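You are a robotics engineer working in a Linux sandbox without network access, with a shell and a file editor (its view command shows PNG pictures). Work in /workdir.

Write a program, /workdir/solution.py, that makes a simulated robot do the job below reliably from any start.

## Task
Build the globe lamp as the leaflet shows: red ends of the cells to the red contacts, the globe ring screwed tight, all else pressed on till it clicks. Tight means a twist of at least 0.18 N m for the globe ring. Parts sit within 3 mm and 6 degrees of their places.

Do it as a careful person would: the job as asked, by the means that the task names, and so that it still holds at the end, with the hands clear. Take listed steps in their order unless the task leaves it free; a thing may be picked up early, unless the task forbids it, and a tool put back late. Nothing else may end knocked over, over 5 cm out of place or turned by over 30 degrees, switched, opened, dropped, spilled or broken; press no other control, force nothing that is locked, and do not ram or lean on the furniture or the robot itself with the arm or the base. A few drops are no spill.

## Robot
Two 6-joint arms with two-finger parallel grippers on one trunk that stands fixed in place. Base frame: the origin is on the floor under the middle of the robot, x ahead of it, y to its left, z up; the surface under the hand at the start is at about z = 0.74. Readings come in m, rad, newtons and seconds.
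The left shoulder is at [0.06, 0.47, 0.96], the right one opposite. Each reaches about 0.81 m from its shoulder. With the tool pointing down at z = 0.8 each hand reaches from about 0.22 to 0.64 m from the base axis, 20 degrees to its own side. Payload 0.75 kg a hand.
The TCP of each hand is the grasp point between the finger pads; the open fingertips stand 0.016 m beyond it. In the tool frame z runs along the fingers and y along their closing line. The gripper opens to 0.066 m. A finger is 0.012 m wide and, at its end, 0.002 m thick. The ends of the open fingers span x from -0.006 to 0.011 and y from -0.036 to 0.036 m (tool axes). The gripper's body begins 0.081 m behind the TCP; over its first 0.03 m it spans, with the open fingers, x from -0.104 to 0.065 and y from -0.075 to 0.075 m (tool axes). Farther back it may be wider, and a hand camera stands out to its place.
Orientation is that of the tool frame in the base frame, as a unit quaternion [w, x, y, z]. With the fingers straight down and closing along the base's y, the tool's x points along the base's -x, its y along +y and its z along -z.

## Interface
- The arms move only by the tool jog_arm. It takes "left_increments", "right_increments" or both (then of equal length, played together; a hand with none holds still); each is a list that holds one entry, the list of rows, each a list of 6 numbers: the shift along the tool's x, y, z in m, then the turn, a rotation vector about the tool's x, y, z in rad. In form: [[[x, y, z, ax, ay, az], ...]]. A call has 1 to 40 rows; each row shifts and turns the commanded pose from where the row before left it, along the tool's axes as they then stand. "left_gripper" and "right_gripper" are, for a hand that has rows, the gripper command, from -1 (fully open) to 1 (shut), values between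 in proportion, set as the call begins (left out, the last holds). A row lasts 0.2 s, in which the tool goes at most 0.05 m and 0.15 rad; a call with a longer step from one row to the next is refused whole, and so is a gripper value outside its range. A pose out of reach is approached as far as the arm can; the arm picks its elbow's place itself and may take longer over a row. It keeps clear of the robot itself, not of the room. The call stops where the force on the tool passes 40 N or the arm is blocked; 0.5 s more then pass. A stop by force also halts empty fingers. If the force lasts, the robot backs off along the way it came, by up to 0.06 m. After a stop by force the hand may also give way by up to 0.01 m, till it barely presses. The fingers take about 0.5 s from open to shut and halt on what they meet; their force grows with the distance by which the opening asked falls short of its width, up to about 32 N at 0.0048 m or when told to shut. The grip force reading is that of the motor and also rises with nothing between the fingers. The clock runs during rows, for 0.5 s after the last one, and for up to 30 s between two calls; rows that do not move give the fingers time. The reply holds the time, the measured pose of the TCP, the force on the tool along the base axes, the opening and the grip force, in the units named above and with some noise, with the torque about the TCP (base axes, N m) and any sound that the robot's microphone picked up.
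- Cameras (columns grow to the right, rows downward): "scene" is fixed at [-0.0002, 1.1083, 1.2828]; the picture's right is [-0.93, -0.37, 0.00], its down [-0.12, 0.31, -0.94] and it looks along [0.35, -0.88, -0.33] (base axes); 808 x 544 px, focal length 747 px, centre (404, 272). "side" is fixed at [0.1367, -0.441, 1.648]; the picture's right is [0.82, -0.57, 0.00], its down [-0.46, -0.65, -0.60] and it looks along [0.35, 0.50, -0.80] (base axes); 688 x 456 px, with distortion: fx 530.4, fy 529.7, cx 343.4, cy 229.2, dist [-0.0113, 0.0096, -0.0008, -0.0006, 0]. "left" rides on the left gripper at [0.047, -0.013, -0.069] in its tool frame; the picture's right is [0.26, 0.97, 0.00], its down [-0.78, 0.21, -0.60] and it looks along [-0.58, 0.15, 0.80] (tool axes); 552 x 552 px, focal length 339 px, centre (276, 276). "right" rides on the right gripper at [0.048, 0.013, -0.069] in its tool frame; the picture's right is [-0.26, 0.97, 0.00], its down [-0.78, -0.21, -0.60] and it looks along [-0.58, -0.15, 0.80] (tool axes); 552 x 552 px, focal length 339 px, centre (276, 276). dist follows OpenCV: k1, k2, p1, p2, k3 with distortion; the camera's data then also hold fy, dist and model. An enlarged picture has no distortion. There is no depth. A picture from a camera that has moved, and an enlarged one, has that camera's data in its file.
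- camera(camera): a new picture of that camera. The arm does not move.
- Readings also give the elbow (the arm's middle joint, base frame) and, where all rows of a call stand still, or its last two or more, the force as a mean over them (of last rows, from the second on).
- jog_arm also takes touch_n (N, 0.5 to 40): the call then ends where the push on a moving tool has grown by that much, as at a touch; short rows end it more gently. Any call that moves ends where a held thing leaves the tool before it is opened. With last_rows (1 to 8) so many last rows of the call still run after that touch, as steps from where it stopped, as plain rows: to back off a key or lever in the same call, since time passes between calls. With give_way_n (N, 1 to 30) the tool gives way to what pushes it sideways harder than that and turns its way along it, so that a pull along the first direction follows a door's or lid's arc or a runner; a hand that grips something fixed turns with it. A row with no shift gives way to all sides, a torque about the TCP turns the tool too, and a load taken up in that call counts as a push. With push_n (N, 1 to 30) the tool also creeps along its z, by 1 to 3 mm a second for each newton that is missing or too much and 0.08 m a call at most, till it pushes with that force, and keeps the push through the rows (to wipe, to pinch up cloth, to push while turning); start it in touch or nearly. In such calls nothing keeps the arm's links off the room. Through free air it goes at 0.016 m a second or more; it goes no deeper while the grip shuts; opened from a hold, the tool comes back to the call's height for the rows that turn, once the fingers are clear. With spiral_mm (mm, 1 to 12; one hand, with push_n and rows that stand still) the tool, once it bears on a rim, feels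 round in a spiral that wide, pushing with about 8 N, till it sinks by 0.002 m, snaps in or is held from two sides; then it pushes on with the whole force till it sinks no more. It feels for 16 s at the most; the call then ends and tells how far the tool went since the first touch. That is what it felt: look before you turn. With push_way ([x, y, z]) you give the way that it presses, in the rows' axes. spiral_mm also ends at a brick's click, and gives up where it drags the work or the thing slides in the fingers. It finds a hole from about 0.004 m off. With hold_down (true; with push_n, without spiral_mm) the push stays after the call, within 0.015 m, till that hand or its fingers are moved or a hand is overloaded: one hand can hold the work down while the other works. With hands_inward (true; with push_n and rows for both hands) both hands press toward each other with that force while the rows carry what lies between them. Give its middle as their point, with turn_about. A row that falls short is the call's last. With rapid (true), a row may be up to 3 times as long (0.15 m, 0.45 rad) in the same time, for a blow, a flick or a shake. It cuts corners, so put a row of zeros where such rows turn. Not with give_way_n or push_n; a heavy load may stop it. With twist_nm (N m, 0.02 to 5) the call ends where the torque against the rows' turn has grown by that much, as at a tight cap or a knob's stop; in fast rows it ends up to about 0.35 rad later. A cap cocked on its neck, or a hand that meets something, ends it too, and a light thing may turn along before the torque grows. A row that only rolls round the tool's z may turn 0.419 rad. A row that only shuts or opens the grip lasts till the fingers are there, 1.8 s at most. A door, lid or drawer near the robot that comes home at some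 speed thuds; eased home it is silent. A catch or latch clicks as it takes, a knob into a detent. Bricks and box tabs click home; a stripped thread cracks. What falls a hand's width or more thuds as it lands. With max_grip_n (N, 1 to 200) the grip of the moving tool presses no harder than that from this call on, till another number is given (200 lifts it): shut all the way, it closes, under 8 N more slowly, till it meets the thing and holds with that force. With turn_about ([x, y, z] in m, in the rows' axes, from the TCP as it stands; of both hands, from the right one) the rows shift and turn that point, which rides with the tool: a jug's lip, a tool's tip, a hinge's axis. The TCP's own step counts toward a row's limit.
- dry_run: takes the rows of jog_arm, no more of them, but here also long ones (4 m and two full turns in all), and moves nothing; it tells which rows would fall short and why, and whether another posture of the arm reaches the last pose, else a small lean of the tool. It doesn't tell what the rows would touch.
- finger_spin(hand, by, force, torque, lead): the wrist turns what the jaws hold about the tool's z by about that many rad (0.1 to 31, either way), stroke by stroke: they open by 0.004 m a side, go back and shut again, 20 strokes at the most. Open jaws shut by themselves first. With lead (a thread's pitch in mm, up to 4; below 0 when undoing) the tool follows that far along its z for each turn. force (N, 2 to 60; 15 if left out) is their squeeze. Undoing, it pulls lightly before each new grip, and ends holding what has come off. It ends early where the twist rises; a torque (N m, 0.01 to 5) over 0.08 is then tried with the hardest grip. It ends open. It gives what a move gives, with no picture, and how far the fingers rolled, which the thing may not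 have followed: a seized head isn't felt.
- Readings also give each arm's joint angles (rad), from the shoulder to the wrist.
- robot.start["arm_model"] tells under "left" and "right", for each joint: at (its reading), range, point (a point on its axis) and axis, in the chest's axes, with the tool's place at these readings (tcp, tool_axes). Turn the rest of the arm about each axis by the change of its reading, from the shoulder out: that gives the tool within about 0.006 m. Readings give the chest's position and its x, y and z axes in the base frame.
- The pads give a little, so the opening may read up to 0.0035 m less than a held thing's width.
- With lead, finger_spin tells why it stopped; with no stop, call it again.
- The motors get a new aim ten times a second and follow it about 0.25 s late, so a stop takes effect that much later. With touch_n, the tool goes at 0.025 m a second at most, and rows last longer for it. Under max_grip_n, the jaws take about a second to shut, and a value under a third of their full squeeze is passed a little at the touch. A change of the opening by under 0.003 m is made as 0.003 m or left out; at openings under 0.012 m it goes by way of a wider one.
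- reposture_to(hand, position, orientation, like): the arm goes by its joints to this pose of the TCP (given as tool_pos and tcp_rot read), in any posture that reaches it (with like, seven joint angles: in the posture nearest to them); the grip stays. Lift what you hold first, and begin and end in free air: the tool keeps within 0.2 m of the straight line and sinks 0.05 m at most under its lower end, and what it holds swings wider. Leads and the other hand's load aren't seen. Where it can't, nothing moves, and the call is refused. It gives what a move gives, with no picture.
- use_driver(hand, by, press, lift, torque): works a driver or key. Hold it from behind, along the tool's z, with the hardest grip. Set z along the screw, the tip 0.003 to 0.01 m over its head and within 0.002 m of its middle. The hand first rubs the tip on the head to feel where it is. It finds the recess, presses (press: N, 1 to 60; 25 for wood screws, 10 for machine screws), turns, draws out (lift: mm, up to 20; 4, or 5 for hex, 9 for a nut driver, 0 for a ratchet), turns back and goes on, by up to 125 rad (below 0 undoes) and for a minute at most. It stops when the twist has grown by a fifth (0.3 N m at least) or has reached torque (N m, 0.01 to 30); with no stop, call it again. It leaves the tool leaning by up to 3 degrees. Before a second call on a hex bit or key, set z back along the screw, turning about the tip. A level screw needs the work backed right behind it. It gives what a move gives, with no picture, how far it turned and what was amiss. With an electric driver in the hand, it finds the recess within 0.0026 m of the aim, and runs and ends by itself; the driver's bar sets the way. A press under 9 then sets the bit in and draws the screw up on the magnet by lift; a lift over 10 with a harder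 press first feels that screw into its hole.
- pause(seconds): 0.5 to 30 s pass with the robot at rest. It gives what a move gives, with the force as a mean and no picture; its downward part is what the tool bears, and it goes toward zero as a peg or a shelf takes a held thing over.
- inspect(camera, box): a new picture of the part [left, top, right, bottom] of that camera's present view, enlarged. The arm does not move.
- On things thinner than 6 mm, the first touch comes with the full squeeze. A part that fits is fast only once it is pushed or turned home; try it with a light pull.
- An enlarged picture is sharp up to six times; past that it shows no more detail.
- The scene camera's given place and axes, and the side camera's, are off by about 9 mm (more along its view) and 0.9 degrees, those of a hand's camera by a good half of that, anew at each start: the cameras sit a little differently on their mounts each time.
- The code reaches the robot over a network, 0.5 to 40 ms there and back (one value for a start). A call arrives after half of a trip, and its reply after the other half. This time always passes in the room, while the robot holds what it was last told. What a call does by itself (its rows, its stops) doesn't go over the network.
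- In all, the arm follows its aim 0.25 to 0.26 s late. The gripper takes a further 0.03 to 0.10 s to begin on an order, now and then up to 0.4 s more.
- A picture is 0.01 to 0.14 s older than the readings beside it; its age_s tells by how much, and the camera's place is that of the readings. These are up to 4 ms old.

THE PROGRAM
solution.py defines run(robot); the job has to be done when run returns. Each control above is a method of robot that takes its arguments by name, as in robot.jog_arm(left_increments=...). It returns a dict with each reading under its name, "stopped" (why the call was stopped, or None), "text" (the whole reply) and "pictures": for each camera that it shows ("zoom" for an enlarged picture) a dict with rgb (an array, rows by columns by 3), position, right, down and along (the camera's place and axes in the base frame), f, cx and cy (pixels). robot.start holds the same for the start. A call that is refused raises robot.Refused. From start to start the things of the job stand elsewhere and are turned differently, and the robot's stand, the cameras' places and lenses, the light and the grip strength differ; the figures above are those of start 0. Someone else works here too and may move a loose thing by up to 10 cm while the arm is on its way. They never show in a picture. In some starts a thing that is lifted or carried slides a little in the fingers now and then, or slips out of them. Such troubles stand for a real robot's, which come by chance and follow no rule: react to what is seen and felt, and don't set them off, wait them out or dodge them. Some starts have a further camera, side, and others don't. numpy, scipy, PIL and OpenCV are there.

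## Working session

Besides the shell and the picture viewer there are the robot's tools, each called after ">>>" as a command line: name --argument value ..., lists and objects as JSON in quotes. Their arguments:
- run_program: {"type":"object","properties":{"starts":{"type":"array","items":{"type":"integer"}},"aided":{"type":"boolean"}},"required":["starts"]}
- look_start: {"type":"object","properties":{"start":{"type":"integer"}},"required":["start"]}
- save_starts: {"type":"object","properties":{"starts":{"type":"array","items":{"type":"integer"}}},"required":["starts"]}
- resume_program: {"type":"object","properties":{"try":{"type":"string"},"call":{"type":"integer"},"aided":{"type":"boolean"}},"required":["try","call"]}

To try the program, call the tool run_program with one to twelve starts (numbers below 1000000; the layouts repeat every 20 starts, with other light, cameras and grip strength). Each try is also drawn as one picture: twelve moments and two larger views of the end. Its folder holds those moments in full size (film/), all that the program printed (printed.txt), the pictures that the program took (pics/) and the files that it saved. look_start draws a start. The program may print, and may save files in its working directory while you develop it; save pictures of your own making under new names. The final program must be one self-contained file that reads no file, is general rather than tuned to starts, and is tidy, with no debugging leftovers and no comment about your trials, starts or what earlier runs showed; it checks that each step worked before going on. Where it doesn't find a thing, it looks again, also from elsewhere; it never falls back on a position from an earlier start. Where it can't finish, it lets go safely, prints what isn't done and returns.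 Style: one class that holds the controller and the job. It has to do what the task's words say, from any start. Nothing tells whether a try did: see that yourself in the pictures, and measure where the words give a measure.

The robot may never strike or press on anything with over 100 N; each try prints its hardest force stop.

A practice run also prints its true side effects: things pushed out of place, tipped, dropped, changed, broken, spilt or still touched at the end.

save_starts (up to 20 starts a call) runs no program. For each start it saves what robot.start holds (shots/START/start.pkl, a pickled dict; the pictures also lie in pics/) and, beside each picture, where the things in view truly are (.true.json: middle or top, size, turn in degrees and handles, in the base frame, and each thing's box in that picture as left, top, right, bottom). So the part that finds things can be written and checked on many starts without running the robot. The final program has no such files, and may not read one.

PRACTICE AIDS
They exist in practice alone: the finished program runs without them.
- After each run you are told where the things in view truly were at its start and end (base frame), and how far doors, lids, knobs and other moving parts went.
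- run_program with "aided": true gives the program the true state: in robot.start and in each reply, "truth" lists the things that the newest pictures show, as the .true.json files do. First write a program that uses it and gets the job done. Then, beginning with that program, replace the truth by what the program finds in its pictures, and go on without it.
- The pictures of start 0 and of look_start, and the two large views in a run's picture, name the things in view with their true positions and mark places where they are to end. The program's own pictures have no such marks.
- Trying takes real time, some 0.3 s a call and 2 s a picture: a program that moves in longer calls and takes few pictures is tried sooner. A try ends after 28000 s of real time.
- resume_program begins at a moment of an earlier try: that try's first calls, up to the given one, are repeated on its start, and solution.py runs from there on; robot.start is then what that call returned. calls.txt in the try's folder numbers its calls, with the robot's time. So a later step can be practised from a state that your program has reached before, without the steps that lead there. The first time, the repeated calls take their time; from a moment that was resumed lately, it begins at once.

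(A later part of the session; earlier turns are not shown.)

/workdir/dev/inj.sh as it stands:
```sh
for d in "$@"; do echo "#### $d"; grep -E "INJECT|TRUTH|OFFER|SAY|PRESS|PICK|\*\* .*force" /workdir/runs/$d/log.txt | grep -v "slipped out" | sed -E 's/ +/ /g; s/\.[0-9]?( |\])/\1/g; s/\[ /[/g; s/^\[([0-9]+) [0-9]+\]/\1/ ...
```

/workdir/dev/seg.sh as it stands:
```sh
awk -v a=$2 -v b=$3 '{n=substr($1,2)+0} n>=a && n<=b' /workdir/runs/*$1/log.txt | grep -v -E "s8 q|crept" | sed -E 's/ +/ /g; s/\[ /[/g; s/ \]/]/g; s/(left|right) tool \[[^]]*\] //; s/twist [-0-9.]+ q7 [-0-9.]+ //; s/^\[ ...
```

```bash
cd /workdir; cat src/g_job.py
```

```text
# ---------------------------------------------------------------- the controller and the job

# Where the left hand looks over the table (the right one mirrors it): x, y, z, then yaw, lean and its way in degrees.
SURVEY = [(0.27, 0.50, 1.00, 0, 0, 0), (0.40, 0.42, 0.95, 70, 15, -90), (0.46, 0.42, 0.91, -100, 20, 60),
          (0.50, 0.32, 0.98, -10, 5, 180), (0.28, 0.30, 0.90, 20, 18, 160), (0.45, 0.22, 0.89, -140, 25, -20),
          (0.27, 0.15, 1.02, 0, 8, 150), (0.46, 0.12, 0.97, 0, 8, -60), (0.36, 0.08, 0.89, 60, 22, -110),
          (0.29, 0.00, 0.95, -50, 0, 0), (0.49, 0.02, 0.90, -110, 33, -45), (0.36, 0.03, 0.90, -10, 15, 10)]
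LAGS = np.array([(-3, -26, -8, -4, -3, -3), (1.5, 10, 4, 0, 2, 3)]) * 0.001
STIFFNESS = np.array([43, 200, 300, 10.4, 37, 10.4])
LEAST_MOVE = np.array([0.6, 1.5, 1.5, 1.5, 1.5, 4]) * 0.001
ORIGIN = np.zeros(3)
GOOD_MATCH = 0.45
LIGHT_PUSH, STEADY_PUSH, FIRM_PUSH = 14, 19, 34
SEAT_SHIFTS = [pose(np.array([x, y, 0]) * 1.6 * MM) for x, y in ((0, 0), (0, 0), (1, 0), (0, 1), (-1, 0), (0, -1))]
TIGHT_TWIST, AMPLE_TWIST, WRIST_ROLL = 0.21, 0.28, 2.65


class Trouble(Exception):
    """A step went wrong, and has to be tried anew."""


def slip_of(arm):
    """How far the pads have slid and turned on the load since it was gripped, in the tool's axes."""
    return gap(inv(arm.first_held) @ arm.held @ pose(PAD), pose(PAD))


def unswung(arm):
    """The tool's pose on its load once the table has turned that back in the fingers."""
    slip = slip_of(arm)
    return arm.first_held @ pose(PAD + slip[:3], np.clip(slip[3:], -0.1, 0.1)) @ pose(-PAD)


def survey_poses(arm):
    return [downward((x, y * arm.side, z), *np.radians([yaw * arm.side, lean, towards * arm.side]))
            for x, y, z, yaw, lean, towards in SURVEY]


class LampBuilder:
    def __init__(self, robot):
        self.robot, self.reply = robot, robot.start
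        self.arms = [self.new_arm("left", 1), self.new_arm("right", -1)]
        self.things, self.base, self.base_spot = [], new_thing("base"), None
        self.clicked, self.running_twists = False, []

    # ------------------------------------------------------------ readings

    def new_arm(self, name, side):
        start = self.robot.start
        model = start["arm_model"][name]
        chest = pose(start["chest position"], np.transpose(start["chest axes"]))
        arm = SimpleNamespace(name=name, side=side, at=np.take(model["at"], JOINTS),
                              range=np.take(model["range"], JOINTS, 0), errors=np.zeros(len(ERROR_SPREAD)),
                              axes=unit(np.take(model["axis"], JOINTS, 0)) @ chest[:3, :3].T,
                              points=apply(chest, np.take(model["point"], JOINTS, 0)),
                              tool_at=chest @ pose(model["tcp"], np.transpose(model["tool_axes"])),
                              lags=LAGS.copy(), load=None)
        arm.shoulder, arm.aim = arm.points[1], arm.at.copy()
        arm.hand_length = np.linalg.norm(arm.tool_at[:3, 3] - arm.points[4])
        arm.mount = inv(arm.tool_at) @ self.read_camera(start["pictures"][name])
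        return arm

    @staticmethod
    def read_camera(picture):
        return pose(picture["position"], np.transpose([picture[k] for k in ("right", "down", "along")]))

    def reading(self, arm, name):
        return np.array(self.reply[f"{arm.name}_{name}"])

    def joints(self, arm):
        """The joint angles that best agree with the rounded readings of joints and tool."""
        q = self.reading(arm, "joint angles")[JOINTS]
        read = pose(self.reading(arm, "tool_pos"), Rotation.from_quat(np.roll(self.reading(arm, "tcp_rot"), -1)).as_matrix())
        T, axes, points = chain(arm, q)
        weight = np.repeat([4.0, 0.5], 3)
        J = twists(axes, points, T[:3, 3]) * weight[:, None]
        return q + np.linalg.solve(J.T @ J + np.eye(6), J.T @ (gap(read, T) * weight))

    def tool(self, arm):
        return true_chain(arm, self.joints(arm))[0]

    def twist(self, arm):
        """The torque against a turn about the tool's z."""
        return -self.reading(arm, "ft_torque") @ chain(arm, self.joints(arm))[0][:3, 2]

    # ------------------------------------------------------------ moving

    def send(self, arm, aims, **options):
        """Sends motor aims as rows of tool increments; tells whether they all ran."""
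        way = [arm.aim]
        for aim in aims:
            step = gap(chain(arm, aim)[0], chain(arm, way[-1])[0])
            count = int(max(np.linalg.norm(step[:3]) / 0.046, np.linalg.norm(step[3:]) / 0.14)) + 1
            way += list(np.linspace(way[-1], aim, count + 1)[1:])
        poses = [chain(arm, q)[0] for q in way]
        steps = [inv(a) @ b for a, b in zip(poses, poses[1:])]
        rows = [np.r_[step[:3, 3], rotvec(step)].tolist() for step in steps]
        for first in range(0, len(rows), 40):
            self.reply = self.robot.jog_arm(**{arm.name + "_increments": [rows[first:first + 40]]}, **options)
            self.clicked |= "snap" in str(self.reply.get("heard"))
            arm.aim = self.joints(arm) if self.reply["stopped"] else way[min(first + 40, len(rows))]
            if arm.load and not arm.load.lost:
                if "left the tool" in self.reply["text"] or self.reading(arm, "opening") < max(arm.width - 6 * MM, MM):
                    arm.load.T = self.tool(arm) @ inv(arm.held)
                    self.lose(arm.load, "slipped out of the fingers")
            if self.reply["stopped"]:
                return False
        return True

    def follow(self, arm, path, free=True):
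        """Takes the joints along a path, leading each by the lag at which friction lets it go.
        Where the hand ends in free air, it learns those lags."""
        q = self.joints(arm)
        lag, aims, way, turned = arm.aim - q, [], np.zeros(6), q
        for point in path:
            moving = np.abs(point - q) > LEAST_MOVE
            turned = np.where(moving & (np.sign(point - q) != way), q, turned)
            way = np.where(moving, np.sign(point - q), way)
            edge = np.where(way > 0, arm.lags[1], arm.lags[0])
            if aims:
                lag = np.where(moving, edge, lag)
            else:
                lag = np.where(moving & ((edge - lag) * way > 0), edge, lag)
                aims.append(q + lag - moving * way * LEAST_MOVE)
            q = np.where(moving, point, q)
            aims.append(q + lag)
        if not self.send(arm, aims) and free:
            raise Trouble(self.reply["stopped"])
        after = self.joints(arm)
        for j in np.flatnonzero(way * free):
            side = int(way[j] > 0)
            surprise = arm.aim[j] - after[j] - arm.lags[side, j]
            stuck = (after - turned)[j] / (q - turned)[j] < 0.3
            common = surprise - np.clip(surprise, -0.004, 0.004)
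            arm.lags[:, j] += 0.8 * common * (not stuck)
            arm.lags[side, j] += 0.8 * surprise if stuck else 0.35 * (surprise - common)
        middle, half = arm.lags.mean(0), np.diff(LAGS, axis=0)[0] / 2
        arm.lags = middle + np.outer((-1, 1), np.clip(np.diff(arm.lags, axis=0)[0] / 2, 0.4 * half, 1.5 * half + 0.003))

    def glide(self, arm, T, step, free=True):
        self.follow(arm, line(arm, self.joints(arm), T, step), free)

    def settle(self, arm, T, point, within, tries):
        """Nudges the joints till a point of the tool is within so many mm of where T puts it."""
        within = np.array([within, within, 1.5, 18, 18, 18]) * 0.001
        for _ in range(tries):
            q = self.joints(arm)
            now, axes, points = true_chain(arm, q)
            miss = gap(T @ pose(point), now @ pose(point)) / within
            if np.abs(miss).max() < 1:
                return
            if np.abs(miss * within)[:3].max() > 0.015:
                raise Trouble("the hand didn't get to its place")
            J = twists(axes, points, apply(now, point)) / within[:, None]
            used, step = np.zeros(6, bool), np.zeros(6)
            while np.abs(miss - J @ step).max() > 0.45 and not used.all():
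                gain = (J.T @ (miss - J @ step)) ** 2 / (J ** 2).sum(0) * (1, 0.5, 0.7, 1, 1, 1)
                used[np.where(used, -1, gain).argmax()] = True
                step[used] = np.linalg.lstsq(J[:, used], miss, rcond=None)[0]
            self.follow(arm, [np.clip(q + step, *joint_limits(arm))])

    def clearance(self, arm, tools):
        """How far the hand and its load would stay above everything at each tool pose."""
        points = [fingers_at(self.reading(arm, "opening")), BODY_POINTS]
        if arm.load:
            points.append(apply(inv(arm.held), box_of(arm.load.mesh, 0.014)))
        return headroom(self.room(arm.load)[10], placed(tools, np.vstack(points)))

    def cross(self, arm, T):
        """Goes up, over everything, and down to T."""
        path, now = [self.joints(arm)], self.tool(arm)
        way = np.array([true_chain(arm, q)[0] for q in path + line(arm, path[0], T, 0.015)])
        top = (way[:, 2, 3] - self.clearance(arm, way)).max() + (0.06 if arm.load is self.base else 0.018)
        if not arm.load and np.linalg.norm((T - now)[:2, 3]) > 0.05:
            top = max(top, TABLE + 0.115)
        for stop in (raised(now, max(top - now[2, 3], 0)), raised(T, max(top - T[2, 3], 0)), T):
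            if np.abs(gap(stop, true_chain(arm, path[-1])[0])).max() > 0.002:
                path += line(arm, path[-1], stop, 0.028 if arm.load else 0.04)
        self.follow(arm, path[1:] or path)

    def park(self, arm):
        T = survey_poses(arm)[0]
        if np.abs(gap(T, self.tool(arm))[:3]).max() > 0.03:
            self.cross(arm, T)

    def travel(self, arm, T):
        for other in self.arms:
            if other is not arm:
                self.park(other)
        self.cross(arm, T)

    def grip(self, arm, opening):
        self.send(arm, [arm.aim], **{arm.name + "_gripper": float(np.clip(1 - 2 * opening / FULL_OPENING, -1, 1))})

    def bear(self, arm, T, point, force, depth, entry=np.inf):
        """Takes a point of the tool step by step down the vertical through where T puts it, till it bears with a
        force, something clicks, or it is a depth beyond. Held up above an entry height, it doesn't push firmly.
        Gives the height at which it ends."""
        lags, heights = arm.lags.copy(), [np.inf]
        try:
            for _ in range(45):
                now, axes, points = true_chain(arm, self.joints(arm))
                height, push = apply(now - T, point)[2], self.reading(arm, "ft_force")[2]
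                entering = height < entry or MM < heights[-1] - height < 3 * MM
                missing = (force if entering else min(force, STEADY_PUSH)) - push
                heights.append(height)
                if self.clicked or missing < 1 or height < -depth:
                    break
                if height < 0 or (heights[-2] - height < 0.7 * MM and push > 4):
                    self.settle(arm, raised(T, height), point, 0.7, 1)
                    lead = -twists(axes, points, apply(now, point))[2] * min(missing, 4) / STIFFNESS
                    arm.lags = arm.lags + lead
                    if not self.send(arm, [arm.aim + lead / 2, arm.aim + lead]):
                        break
                elif 18 * MM < height < heights[1] - 8 * MM:
                    self.glide(arm, raised(T, height - 10 * MM), 0.004)
                else:
                    self.settle(arm, raised(T, height - 2.5 * MM), point, 0.5, 1)
                    self.settle(arm, raised(T, apply(self.tool(arm) - T, point)[2]), point, 1.1, 2)
        finally:
            arm.lags = lags
        return heights[-1]

    def relax(self, arm):
        self.send(arm, np.linspace(arm.aim, self.joints(arm) + arm.lags.mean(0), 4)[1:])

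    # ------------------------------------------------------------ seeing

    def scene(self, without=None):
        return [(thing.mesh, thing.T) for thing in self.things if not thing.lost and thing is not without]

    def room(self, without=None):
        return room_in([(thing.mesh, thing.T) for thing in self.things
                        if thing.T is not None and thing is not without and not self.holder(thing)])

    def holder(self, thing):
        return next((arm for arm in self.arms if arm.load is thing), None)

    @staticmethod
    def lose(thing, reason):
        thing.lost = True
        raise Trouble(f"the {thing.kind} {reason}")

    def look(self, arm):
        picture = self.robot.camera(camera=arm.name)["pictures"][arm.name]
        q, f = solve_joints(arm, self.read_camera(picture) @ inv(arm.mount), self.joints(arm), chain), picture["f"]
        return SimpleNamespace(rgb=np.array(picture["rgb"]), arm=arm, q=q, C=camera_model(arm, q)[0],
                               K=np.array([[f, 0, picture["cx"] - 0.5], [0, f, picture["cy"] - 0.5], [0, 0, 1]]),
                               opening=self.reading(arm, "opening"))

    def see(self, arm):
        """A new view, in which the hand's load and the things on the table are checked."""
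        view = prepare(self.look(arm))
        if arm.load and not arm.load.lost:
            self.see_load(arm, view)
        self.notice_missing([view])
        return view

    def see_load(self, arm, view):
        """Notes how the load now sits in the fingers, and what it hides."""
        thing, tool = arm.load, true_chain(arm, view.q)[0]
        thing.T = tool @ inv(arm.held)
        if in_sight(view, thing, self.scene(thing)):
            T, quality = match_held(view, thing, tool, self.scene(thing))
            if quality < 0.8 * GOOD_MATCH:
                self.lose(thing, "is not seen in the fingers")
            thing.T, arm.held = T, inv(T) @ tool
        view.free &= clear_of(view, [(thing.mesh, thing.T)])

    def notice_missing(self, views):
        """Marks as lost each resting part that is gone from the newest view of its place."""
        for thing in self.loose():
            if not thing.lost and not self.holder(thing):
                others = self.scene(thing)
                view = next((view for view in views[::-1] if in_sight(view, thing, others)), None)
                thing.lost = view is not None and agreement([view], thing.mesh, thing.T, others) < 0.12

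    def fits(self, thing, views, search):
        """Whether a resting thing is seen near where it is thought to be; notes its exact pose."""
        if level(thing.T) and abs(thing.T[2, 3] - TABLE) < 3 * MM:
            thing.T = flat(*thing.T[:2, 3], heading(thing.T))
        T, quality = match_resting(views, thing, self.scene(thing), search)
        if quality > GOOD_MATCH:
            thing.T, thing.lost = loop_turned(views, T) if thing.kind == "hat" else T, False
        return quality > GOOD_MATCH

    def refit(self, thing, views, search=6):
        if not self.fits(thing, views, search):
            self.lose(thing, "is not where it was")

    def spot(self, thing, views):
        """Looks for a thing all over the views."""
< truncated lines 294-336 >
...wooden ring")
        for thing in self.things + [stand]:
            if thing.lost:
                self.spot(thing, views)
        if not stand.lost:
            self.things.append(stand)
        self.notice_missing(views)
        return True

    # ------------------------------------------------------------ handling

    def pick(self, thing, move):
        """Takes a thing up, unless a close look shows that the grip has to be planned anew."""
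        arm, planned = move.arm, thing.T
        self.grip(arm, FULL_OPENING)
        self.travel(arm, above(thing, move.tool))
        self.refit(thing, [self.see(arm)])
        if alike(thing.T, planned):
            self.glide(arm, above(thing, thing.T @ inv(planned) @ move.tool, 0.009), 0.012)
            self.refit(thing, [self.see(arm)], 2)
        if not alike(thing.T, planned):
            return
        tool, thing.handled = thing.T @ inv(planned) @ move.tool, True
        self.grip(arm, opening_for(move.width, move.play))
        self.glide(arm, tool, 0.009)
        self.settle(arm, tool, PAD, 1, 8)
        self.grip(arm, 0)
        if not -5 * MM < self.reading(arm, "opening") - move.width < 3 * MM:
            self.grip(arm, opening_for(max(move.width, self.reading(arm, "opening"))))
            self.glide(arm, above(thing, tool), 0.012)
            self.lose(thing, "was missed")
        off = inv(self.tool(arm)) @ tool
        arm.held = arm.first_held = move.held @ inv(pose(off[:3, 3] * (1, 0, 1), rotvec(off) * Y))
        arm.load, arm.width, arm.bare_lags, arm.origin = thing, move.width, arm.lags.copy(), thing.T
        self.glide(arm, raised(self.tool(arm), 0.03), 0.01)
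        self.see(arm)
        self.check_grip(arm)

    def check_grip(self, arm):
        """Gives up a grip in which the load has slid or swung; each new grip on it is allowed a little more."""
        slip = slip_of(arm) / (1 + len(arm.load.failed_grips) / 3)
        if np.linalg.norm(slip[:3]) > 4.5 * MM or abs(slip[4]) > 0.17:
            self.lose(arm.load, "has moved in the fingers")

    @staticmethod
    def unload(arm):
        thing, arm.load, arm.lags = arm.load, None, arm.bare_lags
        return thing

    def release(self, arm):
        """Lets the load go where it is, and draws the hand clear of it."""
        thing = self.unload(arm)
        self.grip(arm, letting_go(arm.width))
        self.glide(arm, above(thing, self.tool(arm)), 0.01)
        self.grip(arm, FULL_OPENING)

    def set_down(self, arm, goal):
        thing = arm.load
        self.travel(arm, raised(goal @ unswung(arm), 0.02))
        self.see(arm)
        arm.lags = arm.bare_lags
        self.glide(arm, raised(goal @ unswung(arm), -MM), 0.005, free=False)
        self.relax(arm)
        thing.T = goal
        thing.fallen &= thing.lost
        self.release(arm)
        self.refit(thing, [self.see(arm)])

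    def put_back(self, arm):
        """Empties the hand: whatever is still between the fingers goes back to where it was taken from."""
        arm.load.lost = True
        arm.load.failed_grips.append(arm.first_held)
        self.grip(arm, 0)
        if self.reading(arm, "opening") > 1.5 * MM:
            self.set_down(arm, arm.origin)
        else:
            self.unload(arm)
            self.glide(arm, raised(self.tool(arm), 0.04), 0.012)
            self.grip(arm, FULL_OPENING)

    def look_past(self, arm, search):
        """Checks the base's pose in a new view, unless the load hides too much of it; tells whether it could."""
        view, base = self.see(arm), self.base
        if arm.load.kind == "cover" or not in_sight(view, base, [], 140):
            return False
        if self.fits(base, [view], search):
            return True
        if agreement([view], base.mesh, base.T, []) < GOOD_MATCH:
            self.lose(base, "is not where it was")
        return False

    def look_around(self, arm):
        """Checks the base's pose from both sides, with the camera turned down where it looks level."""
        over, views = self.tool(arm), []
        for side in (1, -1):
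            self.travel(arm, raised(over @ pose(Y * 0.065 * side, Y * 0.55 * (over[2, 0] < -0.7)), 0.03))
            views.append(self.see(arm))
        self.refit(self.base, views)

    def offer(self, arm, seat, entry):
        """Lets the load down on a seat of the base, and pushes it home once it is below an entry height.
        Gives how far above the seat it ends."""
        spec = PARTS[arm.load.kind]
        self.glide(arm, raised(self.base.T @ seat @ arm.held, max(spec.gate + 4 * MM, 0.02)), 0.007)
        self.look_past(arm, 2)
        self.check_grip(arm)
        tool, middle = self.base.T @ seat @ arm.held, inv(arm.held)[:3, 3]
        self.glide(arm, raised(tool, spec.gate + 2 * MM), 0.005)
        self.settle(arm, raised(tool, spec.gate + MM), middle, 0.5, 8)
        self.clicked = False
        height = self.bear(arm, tool, middle, FIRM_PUSH if spec.press else LIGHT_PUSH, 2.5 * MM, entry)
        self.relax(arm)
        return height

    def insert(self, arm, goal):
        """Brings the load to its seat, pushes it home and lets it go."""
        thing, spec, base = arm.load, PARTS[arm.load.kind], self.base
        seat, hover = inv(base.T) @ goal, top_of(base) + 0.015 - apply(goal, thing.mesh.points)[:, 2].min()
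        self.travel(arm, raised(goal @ arm.held, hover))
        if not self.look_past(arm, 6):
            self.look_around(arm)
        self.glide(arm, raised(base.T @ seat @ arm.held, hover), 0.015)
        heights = []
        for shift in SEAT_SHIFTS:
            heights.append(self.offer(arm, shift @ seat, spec.proud))
            if self.clicked or heights[-1] < spec.proud:
                break
        else:
            self.offer(arm, SEAT_SHIFTS[np.argmin(heights)] @ seat, np.inf)
        thing.T = base.T @ seat
        if not self.clicked:
            self.see(arm)
            miss = gap(thing.T, base.T @ seat)
            if miss[2] > spec.proud or np.hypot(*miss[:2]) > 4 * MM:
                self.glide(arm, raised(self.tool(arm), spec.gate + 0.01 - miss[2]), 0.004, free=False)
                raise Trouble(f"the {thing.kind} doesn't enter its seat")
        self.release(arm)
        if spec.press and not self.clicked:
            self.press(thing)
        if thing.kind != "ring":
            self.confirm(arm, thing, seat)
            base.mesh = joined(base.mesh, thing.mesh, seat)
        self.things = [other for other in self.things if other is not thing]

    def press(self, thing):
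        """Presses a part home with the fingertips."""
        point, way, opening, _, _ = PARTS[thing.kind].press
        tools = leaning_tools(closing_axes(way, thing.T), np.radians(np.arange(-24, 25, 8)))
        tools[:, :3, 3] = apply(thing.T, point) - tools[:, :3, :3] @ TIP
        costs = np.array([strain(arm, tools) for arm in self.arms])
        arm, tool = self.arms[costs.min(1).argmin()], tools[costs.min(0).argmin()]
        self.grip(arm, opening)
        self.travel(arm, raised(tool, 0.008))
        self.settle(arm, raised(tool, 0.006), TIP, 1, 4)
        self.bear(arm, tool, TIP, FIRM_PUSH + 3, PARTS[thing.kind].proud + 4 * MM)
        self.relax(arm)
        self.glide(arm, raised(self.tool(arm), 0.04), 0.012)
        self.grip(arm, FULL_OPENING)

    def confirm(self, arm, thing, seat):
        """Checks that a part is seen in its seat, and that it has clicked if it should."""
        view, spec = self.see(arm), PARTS[thing.kind]
        self.refit(self.base, [view], 3)
        thing.T = self.base.T @ seat
        T, quality = match([view], thing, free_to(3, 4), self.scene(thing), 3)
        seated = quality > GOOD_MATCH and np.linalg.norm(gap(T, thing.T)[:3]) < spec.proud + 1.5 * MM
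        if not (seated or self.clicked and quality > GOOD_MATCH / 2):
            self.lose(thing, "is not in its seat")
        if spec.press and not self.clicked:
            raise Trouble(f"the {thing.kind} didn't click")

    # ------------------------------------------------------------ the job

    def loose(self, kind=None):
        return [thing for thing in self.things if thing.kind in PARTS and PARTS[thing.kind].seats and kind in (None, thing.kind)]

    def place_base(self):
        """Brings the base to where the hands can work on it; tells whether it is there."""
        base = self.base
        if self.base_spot is not None and level(base.T) and np.linalg.norm(gap(base.T, self.base_spot)[:3]) < 0.03:
            return True
        move, stay = base_move(self.arms, base, self.loose(), self.room)
        if self.holder(base):
            self.set_down(move.arm, move.goal)
        elif move.cost < stay - 1:
            self.pick(base, move)
            return False
        self.base_spot = base.T
        return True

    def mount(self, kind, place=0):
        """Takes the next step of bringing a part to its seat; tells whether it is there."""
        holding = [arm.load for arm in self.arms if arm.load and arm.load.kind == kind]
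        if not holding and kind in ("cell", "cover", "stick") and not self.place_base():
            return False
        seat = PARTS[kind].seats[place]
        thing, move = min(((thing, next_move(self.arms, thing, self.base.T @ seat, self.room(thing)))
                           for thing in holding or self.loose(kind)), key=lambda plan: plan[1].cost - 9 * plan[0].handled)
        if move.cost == np.inf:
            self.lose(thing, "is out of the hands' reach")
        if not holding:
            self.pick(thing, move)
        elif not move.final:
            self.set_down(move.arm, move.goal)
        else:
            self.insert(move.arm, move.goal)
            return True
        return False

    def see_ring(self, arm, ring):
        """Notes where the base and the ring on its neck now are; gives the ring's height on the base."""
        view, last = self.see(arm), ring.T[2, 3] - self.base.T[2, 3]
        view.free, free = view.free & clear_of(view, [(ring.mesh, ring.T)]), view.free
        self.refit(self.base, [view], 8)
        view.free = free
        T, quality = max((match([view], new_thing("ring", self.base.T @ on_neck(height)[0]), free_to([0.3, 0.3, 3], 0.5),
                                self.scene(), 2) for height in (last / MM, *range(35, 101, 13))), key=lambda found: found[1])
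        if quality < GOOD_MATCH:
            raise Trouble("the ring is not seen on the neck")
        ring.T = T
        return T[2, 3] - self.base.T[2, 3]

    def stroke(self, arm):
        """Turns the gripped ring as far as the wrist goes, steadying the base; tells whether it got tight."""
        self.clicked = False
        self.bear(arm, raised(self.tool(arm), MM), ORIGIN, STEADY_PUSH, 20 * MM)
        q = self.joints(arm)
        angle, roll = WRIST_ROLL + arm.side * q[5], -arm.side * np.eye(6)[5]
        sunk = solve_joints(arm, raised(self.tool(arm), -1.5 * THREAD_PITCH * angle / (2 * np.pi)), q) - q
        if self.send(arm, np.linspace(arm.aim, arm.aim + roll * angle + sunk, 41)[1:], twist_nm=0.24):
            self.running_twists.append(self.twist(arm))
            return False
        self.bear(arm, raised(self.tool(arm), MM), ORIGIN, STEADY_PUSH, 8 * MM)
        twists = [0, 0]
        while len(twists) < 18 and min(twists[-3:]) < AMPLE_TWIST:
            self.send(arm, [arm.aim + roll * (0.003 if twists[-1] > AMPLE_TWIST else 0.015)])
            twists.append(self.twist(arm) - np.clip(np.median(self.running_twists[:3] or 0.15), 0.1, 0.3))
        return sorted(twists)[-3] > TIGHT_TWIST

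    def tighten(self):
        """Screws the ring down stroke by stroke; tells whether it is tight and at the end of its thread."""
        ring = new_thing("ring", self.base.T @ on_neck(34)[0])
        arm = min(self.arms, key=lambda arm: strain(arm, ring_grip(arm, ring.T)))
        wound_back = pose(turn=-Z * WRIST_ROLL)
        self.grip(arm, FULL_OPENING)
        self.travel(arm, raised(ring_grip(arm, ring.T) @ wound_back, 0.095))
        self.see_ring(arm, ring)
        for _ in range(10):
            self.glide(arm, raised(ring_grip(arm, ring.T) @ wound_back, 0.02), 0.03)
            self.see_ring(arm, ring)
            tool = ring_grip(arm, ring.T) @ wound_back
            self.glide(arm, tool, 0.008)
            self.settle(arm, tool, PAD * Z, 0.6, 6)
            self.grip(arm, 0)
            tight = self.stroke(arm)
            self.relax(arm)
            self.grip(arm, FULL_OPENING)
            self.glide(arm, raised(self.tool(arm), 0.022), 0.01)
            if self.see_ring(arm, ring) < RING_HOME + 1.5 * MM and tight:
                self.glide(arm, raised(self.tool(arm), 0.075), 0.015)
                self.base.mesh = joined(self.base.mesh, ring.mesh, on_neck(RING_HOME / MM)[0])
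                return True
        return False

    def persist(self, step, *arguments):
        """Repeats a step till it is done, looking anew for whatever went astray and, after every second trouble,
        taking a new grip. Tells whether the step got done."""
        troubles = 0
        for _ in range(40):
            try:
                for arm in self.arms:
                    if arm.load and arm.load.lost:
                        self.put_back(arm)
                for thing in self.things:
                    if thing.lost:
                        self.find(thing)
                if step(*arguments):
                    return True
            except (Trouble, self.robot.Refused) as trouble:
                print("Trouble:", trouble)
                troubles += 1
                if troubles == 10:
                    break
                for arm in self.arms:
                    if arm.load and troubles % 2 == 0:
                        arm.load.lost = True
        return False

    def withdraw(self, arm):
        """Puts back whatever the hand still holds, and takes it clear of the work."""
        for _ in range(4):
            try:
                if arm.load:
                    self.put_back(arm)
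                self.grip(arm, FULL_OPENING)
                return self.park(arm)
            except (Trouble, self.robot.Refused) as trouble:
                print("Trouble:", trouble)

    def build(self):
        steps = {"finding the parts": (self.survey,), "the first cell": (self.mount, "cell", 0),
                 "the second cell": (self.mount, "cell", 1), "the cell cover": (self.mount, "cover"),
                 "the light stick": (self.mount, "stick"), "the globe": (self.mount, "globe"),
                 "the globe ring": (self.mount, "ring"), "tightening the ring": (self.tighten,),
                 "the hat": (self.mount, "hat")}
        for name, step in list(steps.items()):
            if not self.persist(*step):
                break
            del steps[name]
        for arm in self.arms:
            self.withdraw(arm)
        print("Not done: " + ", ".join(steps) if steps else "The lamp is built.")


def run(robot):
    LampBuilder(robot).build()
```

```bash
cd /workdir; sed -n 290,345p src/g_job.py; cd dev; sh inj.sh 039_start83 039_start84
```

```text
            self.lose(thing, "is not where it was")

    def spot(self, thing, views):
        """Looks for a thing all over the views."""
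        thing.fallen = thing.handled and thing is not self.base
        if thing.fallen:
            T, quality = locate_fallen(views, thing, self.scene(thing))
        else:
            T, quality = locate(views, thing, PARTS[thing.kind].rests, self.scene(thing))
        if quality > GOOD_MATCH:
            thing.T = loop_turned(nearest_views(views, T[:3, 3]), T) if thing.kind == "hat" else T
            thing.lost = False
            if thing.kind == "cell" and not thing.handled and T[2, 3] > TABLE + 14 * MM:
                self.things.append(new_thing("cell rest", flat(*T[:2, 3], np.arctan2(T[1, 2], T[0, 2]))))

    def find(self, thing):
        """Looks for a lost thing from ever more places, beginning near where it last was."""
        last = (0.45, 0, TABLE) if thing.T is None else thing.T[:3, 3]
        places = [(arm, T) for arm in self.arms for T in survey_poses(arm)]
        places.sort(key=lambda place: np.linalg.norm((apply(place[1], (-0.06, 0, 0.2)) - last)[:2]))
        views = []
        for first, end in ((0, 3), (3, 8), (8, len(places))):
            for arm, T in sorted(places[first:end], key=lambda place: place[0].side):
                self.travel(arm, raised(T, max(0.04 - self.clearance(arm, T), 0.04)))
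                views.append(self.see(arm))
            self.spot(thing, views)
            if not thing.lost:
                return
        raise Trouble(f"the {thing.kind} is nowhere to be seen")

    def survey(self):
        """Looks over the table with both hands, learns the arms' errors, and finds what lies there."""
        views = []
        for arm in self.arms:
            arm.errors = np.zeros(len(ERROR_SPREAD))
            for T in survey_poses(arm):
                self.travel(arm, T)
                views.append(self.look(arm))
            arm.table_colour = table_colour(views[-len(SURVEY):])
        if not calibrate(self.arms, views) < 0.8 * MM:
            raise Trouble("the pictures of the table don't agree")
        views = [prepare(view) for view in views]
        score, motion = sweep([halved(view) for view in views], leaflet_probes(), np.radians(np.arange(-150, -30, 2)), [])
        if score > GOOD_MATCH:
            self.things.append(new_thing("leaflet", motion @ lies()))
        self.things += [self.base, *map(new_thing, ("cover", "globe", "hat", "cell", "cell", "ring", "stick"))]
        stand = new_thing("wooden ring")
        for thing in self.things + [stand]:
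            if thing.lost:
                self.spot(thing, views)
        if not stand.lost:
            self.things.append(stand)
        self.notice_missing(views)
        return True

    # ------------------------------------------------------------ handling
#### 039_start83
52 PICK base left w 48 lean 0>1;71 PICK cell right w 18 lean 16>16;84 INJECT cell back 8;97 T cell [311 -158 17] tilt 11 f [301 89 43];97 T cell [299 93 44] tilt 29 f [301 89 43];97 PICK cell left w 18 lean 8>10;124 OFFER 1 clicked;129 PICK cell right w 18 lean 8>9;143 INJECT cell back 66;156 T cell [283 31 9] tilt 130 f [283 27 9];156 T cell [299 93 36] tilt 30 f [283 27 9];156 PICK cell left w 18 lean 7>0;160 ! cell is not where it was;168 PICK cell left w 18 lean 7>2;195 T ring [342 -42 9] tilt 0 f [342 -47 9];195 TRUTH wooden ring [448 99 5] tilt 0 f [342 -47 9];231 OFFER 9 ;233 ! cell has moved in the fingers;250 T cell [278 57 9] tilt 162 f [297 120 37];250 T cell [296 123 36] tilt 31 f [297 120 37];250 PICK cell left w 18 lean 11>11;267 ! base is not where it was;275 T base [353 104 141] tilt 39 f None;287 T base [284 326 163] tilt 28 f None;321 T base [289 524 258] tilt 26 f None;321 ! base is nowhere to be seen;338 T base [270 161 21] tilt 0 f [273 157 22];346 T globe [579 102 40] tilt 0 f [580 95 40];354 TRUTH wooden ring [448 99 5] tilt 0 f [342 -47 9];354 PICK cell left w 18 lean 8>6;380 T base [222 160 21] tilt 0 f [226 157 23];380 ! cell is out of the hands' reach;397 T cell [278 53 9] tilt 147 f [278 49 10];397 T cell [286 123 9] tilt 10 f [278 49 10];400 SAY Not done: the second cell, the cell cover, the light stick, the glo;
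#### 039_start84
52 PICK base left w 48 lean 16>16;72 PICK cell right w 18 lean 11>8;85 INJECT cell back 1;98 T cell [302 -60 42] tilt 12 f [299 -62 39];98 T cell [578 -167 17] tilt 11 f [299 -62 39];98 PICK cell right w 18 lean 8>8;133 OFFER 2 clicked;138 PICK cell right w 18 lean 17>8;150 INJECT cell back 55;163 T cell [305 -59 36] tilt 12 f [353 -85 8];163 T cell [355 -82 9] tilt 80 f [353 -85 8];163 PICK cell right w 18 lean 15>1;199 OFFER 0 clicked;204 PICK cover right w 13 lean 8>9;207 PICK cover right w 13 lean 8>8;220 INJECT cover back 15;233 T cover [467 -86 33] tilt 90 f [463 -87 35];233 PICK cover right w 43 lean 56>35;269 OFFER -0 clicked;274 PICK stick left w 4 lean 41>41;298 PICK stick left w 17 lean 48>53;310 INJECT stick back 0;324 T stick [287 29 56] tilt 1 f [285 28 57];324 PICK stick left w 17 lean 0>1;335 INJECT stick back 39;349 T stick [461 -105 13] tilt 101 f [460 -107 13];349 PICK stick right w 17 lean 42>60;366 ** jog_arm {'stopped in row 1 (right hand)': 'the force on the tool pas;371 ! stick is not seen in the fingers;381 T stick [452 -113 13] tilt 101 f [451 -116 12];381 PICK stick right w 17 lean 41>60;419 OFFER -0 clicked;424 PICK globe left w 42 lean 0>0;449 OFFER 1 ;457 PICK hat left w 54 lean 8>8;469 INJECT hat back 10;483 T hat [570 115 16] tilt 0 f [569 114 16];483 PICK hat left w 54 lean 24>24;512 OFFER 1 clicked;519 SAY The lamp is built.;
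```

```bash
cd /workdir/dev; sh seg.sh 039_start83 156 256 | cut -c1-190 | head -130
```

```text
156 spot cell 3 [283.2 27.1 9.3] tilt 90.4 yaw 178.2
156 TRUTH lamp cell [283. 31. 9.] tilt 130 found middle [283. 27. 9.]
156 TRUTH lamp cell [299. 93. 36.] tilt 30 found middle [283. 27. 9.]
156 PICK cell left cost 1.0 w 18 lean 7>0 [283.2 27.1 9.3] tilt 90.4 yaw 178.2 -> [266.1 89.8 35.8] tilt 90.0 yaw -91.1
160 match cell pic [48] s6 q 0.39 col 0.92 [-0. -0.4 -1.3] [-0. 2.9 -0.4]
160 match cell pic [48] s15 q 0.38 col 0.91 [-0. -0.4 -1.3] [1.3 2.6 -0.4]
160 LOSE cell is not where it was
160 SAY Trouble: the cell is not where it was
168 spot cell 3 [283.3 27.5 10.4] tilt 92.1 yaw 178.1
168 TRUTH lamp cell [283. 31. 9.] tilt 130 found middle [283. 28. 10.]
168 TRUTH lamp cell [299. 93. 36.] tilt 30 found middle [283. 28. 10.]
168 PICK cell left cost 0.9 w 18 lean 7>2 [283.3 27.5 10.4] tilt 92.1 yaw 178.1 -> [266.1 89.8 35.8] tilt 90.0 yaw -91.1
171 match cell pic [52] s6 q 0.46 col 0.90 [-0.1 -0.5 -2.2] [0.8 4.5 -0.3]
171 match cell pic [52] s15 q 0.52 col 0.90 [-0.1 -0.5 -2.2] [1.5 4. -0.4]
173 match cell pic [53] s2 q 0.51 col 0.90 [0.5 -0.3 1.1] [0. -2.4 -0.1]
173 match cell pic [53] s15 q 0.51 col 0.89 [0.6 -0.3 1.1] [-0.1 -2.4 -0.1]
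181 ** jog_arm {'left hand out of reach, approached as far as the arm can': "row 2 (row 2: the arm would meet the robot's body; short by 0.0
182 ** jog_arm {'left hand out of reach, approached as far as the arm can': "row 2 (row 2: the arm would meet the robot's body; short by 0.0
183 ** jog_arm {'left hand out of reach, approached as far as the arm can': "row 2 (row 2: the arm would meet the robot's body; short by 0.0
183 settle 8 [0.1 -4.2 7.] [-0.9 -0.2 -0.2]
184 shut F [-1.9 -9.1 26.3] open 17.0
195 held cell pic [57] q 0.86 [0.3 -0.8 0.5] [0.4 0.1 0.3] slid 0.9 swung -0
195 spot ring 3 [341.8 -46.9 0.5] tilt 0.1 yaw -10.1
195 TRUTH globe ring [342. -42. 9.] tilt 0 found middle [342. -47. 9.]
195 TRUTH wooden ring [448. 99. 5.] tilt 0 found middle [342. -47. 9.]
195 INSERT cell left lean 3 [266.1 89.8 35.8] tilt 90.0 yaw -91.1
197 held cell pic [58] q 0.89 [0. 0. 0.1] [0.3 -0.1 -0.] slid 1.0 swung -1
197 match base pic [58] s6 q 0.50 col 0.60 [-0.7 -2.5 -0.8] [0. 0.1 0.8]
197 match base pic [58] s15 q 0.42 col 0.40 [-0.9 -38. -1.] [-0. 0. 0.7]
200 held cell pic [59] q 0.81 [-0. 0. 0.] [0. 0.1 0.] slid 1.0 swung -1
200 match base pic [59] s2 q 0.44 col 0.61 [0. 0. -0.8] [0. 0.1 -0.1]
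200 match base pic [59] s15 q 0.41 col 0.43 [-0.2 -33.3 -1.1] [-0. 0. -0.1]
209 settle 8 [-0.4 0.2 0.8] [-0.3 -0. 0.3]
209 bear 34 F [3.3 -6.7 -7.8] open 17.0 [-0.4 0.2 16.8] [-0.3 -0. 0.3]
210 . F [2.6 -1.8 4.9] open 17.0 [-0.2 -1.1 14.6] [-0.5 -0.3 0.1]
211 . F [-6.1 9.5 8.2] open 17.0 [-0.4 -0.9 13.7] [-0.3 -0.3 -0.4]
212 . F [-5. 5.1 11.7] open 17.0 [-0.3 -0.8 13.8] [-0.3 -0.3 -0.5]
213 . F [-3.2 3. 9.4] open 17.0 [-0.4 -0.8 13.8] [-0.3 -0.2 -0.4]
214 . F [0.1 -4.4 12.6] open 17.0 [-0.5 -0.8 13.8] [-0.3 -0.2 -0.3]
215 . F [-5.1 5.8 12.9] open 17.0 [-0.2 -0.4 13.5] [-0.1 -0.1 -0.5]
216 . F [-0.6 -5.3 16.9] open 17.0 [-0.2 0.8 12.2] [0.2 0. -0.4]
217 . F [-2.2 0.4 19.2] open 16.8 [-0.1 2. 8.9] [0.5 0.1 -0.4]
218 . F [-0.1 -0.5 25.2] open 16.8 [0.1 1.9 8.9] [0.4 0.1 -0.3]
219 . F [-0.1 -0.7 26.7] open 16.8 [0.2 1.9 8.9] [0.2 0.1 0.3]
220 . F [-2.7 8.3 31.8] open 16.8 [0.3 1.7 8.8] [0.1 0.1 0.3]
221 . F [-0.4 5.8 34.5] open 17.0 [1.2 0.1 8.9] [-0.5 -0.3 0.2]
222 . F [-4.4 14.5 24.4] open 17.0 [1. 0.1 8.9] [-0.5 -0.2 0.2]
223 . F [-3.2 13.6 23.] open 17.0 [1. 0.1 8.9] [-0.5 -0.2 0.1]
224 . F [-3.5 14.7 26.1] open 16.8 [1. 0.1 8.9] [-0.5 -0.4 -0.1]
225 . F [-2.4 11.7 25.9] open 16.8 [1. 0.1 8.9] [-0.4 -0.4 -0.3]
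226 . F [-1. 13.9 29.9] open 16.8 [1. 0.1 8.9] [-0.4 -0.4 -0.3]
227 . F [-2.4 13.8 27.4] open 17.0 [0.9 0.3 9.] [-0.4 -0.3 -0.3]
228 . F [3.3 4.9 31.6] open 17.0 [0.9 0.3 9.] [-0.5 -0.2 0.1]
229 . F [4.1 6.4 33.] open 17.0 [1. 0.2 8.9] [-0.5 -0.2 0.2]
230 . F [2.9 8.3 33.8] open 16.8 [0.9 0.4 9.1] [-0.4 -0.2 0.]
231 OFFER 9.1 
233 held cell pic [60] q 0.92 [0.1 0.6 3.7] [-22.1 0.3 0.1] slid 5.2 swung 21
233 match base pic [60] s2 q 0.47 col 0.63 [-0.2 -0.2 -1.] [0. 0.1 0.1]
233 match base pic [60] s15 q 0.46 col 0.40 [-0.4 -38.3 -1.3] [-0. 0. 0.]
233 LOSE cell has moved in the fingers
233 SAY Trouble: the cell has moved in the fingers
234 shut F [-0.9 1.6 -9.6] open 16.8
234 SET_DOWN cell left lean 19 [283.8 26.7 9.2] tilt 89.9 yaw 177.7
237 ** jog_arm {'left hand out of reach, approached as far as the arm can': "row 1 (row 1: the arm would meet the robot's body; short by 0.0
242 match cell pic [62] s6 q 0.00 col 0.00 [-0.1 0.1 0.] [0. 0. 0.]
242 match cell pic [62] s15 q 0.00 col 0.00 [0.4 -0.1 0.] [-0. 0. 0.3]
242 LOSE cell is not where it was
242 SAY Trouble: the cell is not where it was
250 spot cell 3 [297. 119.7 37.] tilt 92.5 yaw -91.6
250 TRUTH lamp cell [278. 57. 9.] tilt 162 found middle [297. 120. 37.]
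250 TRUTH lamp cell [296. 123. 36.] tilt 31 found middle [297. 120. 37.]
250 PICK cell left cost 1.4 w 18 lean 11>11 [297. 119.7 37.] tilt 92.5 yaw -91.6 -> [265.8 86.9 35.] tilt 90.0 yaw -90.2
253 match cell pic [66] s6 q 0.89 col 0.94 [0.5 -0.8 -1.1] [-2.9 0.4 0.5]
255 match cell pic [67] s2 q 0.91 col 0.96 [-0.2 -0.2 0.8] [-0.9 -0. 0.1]
```

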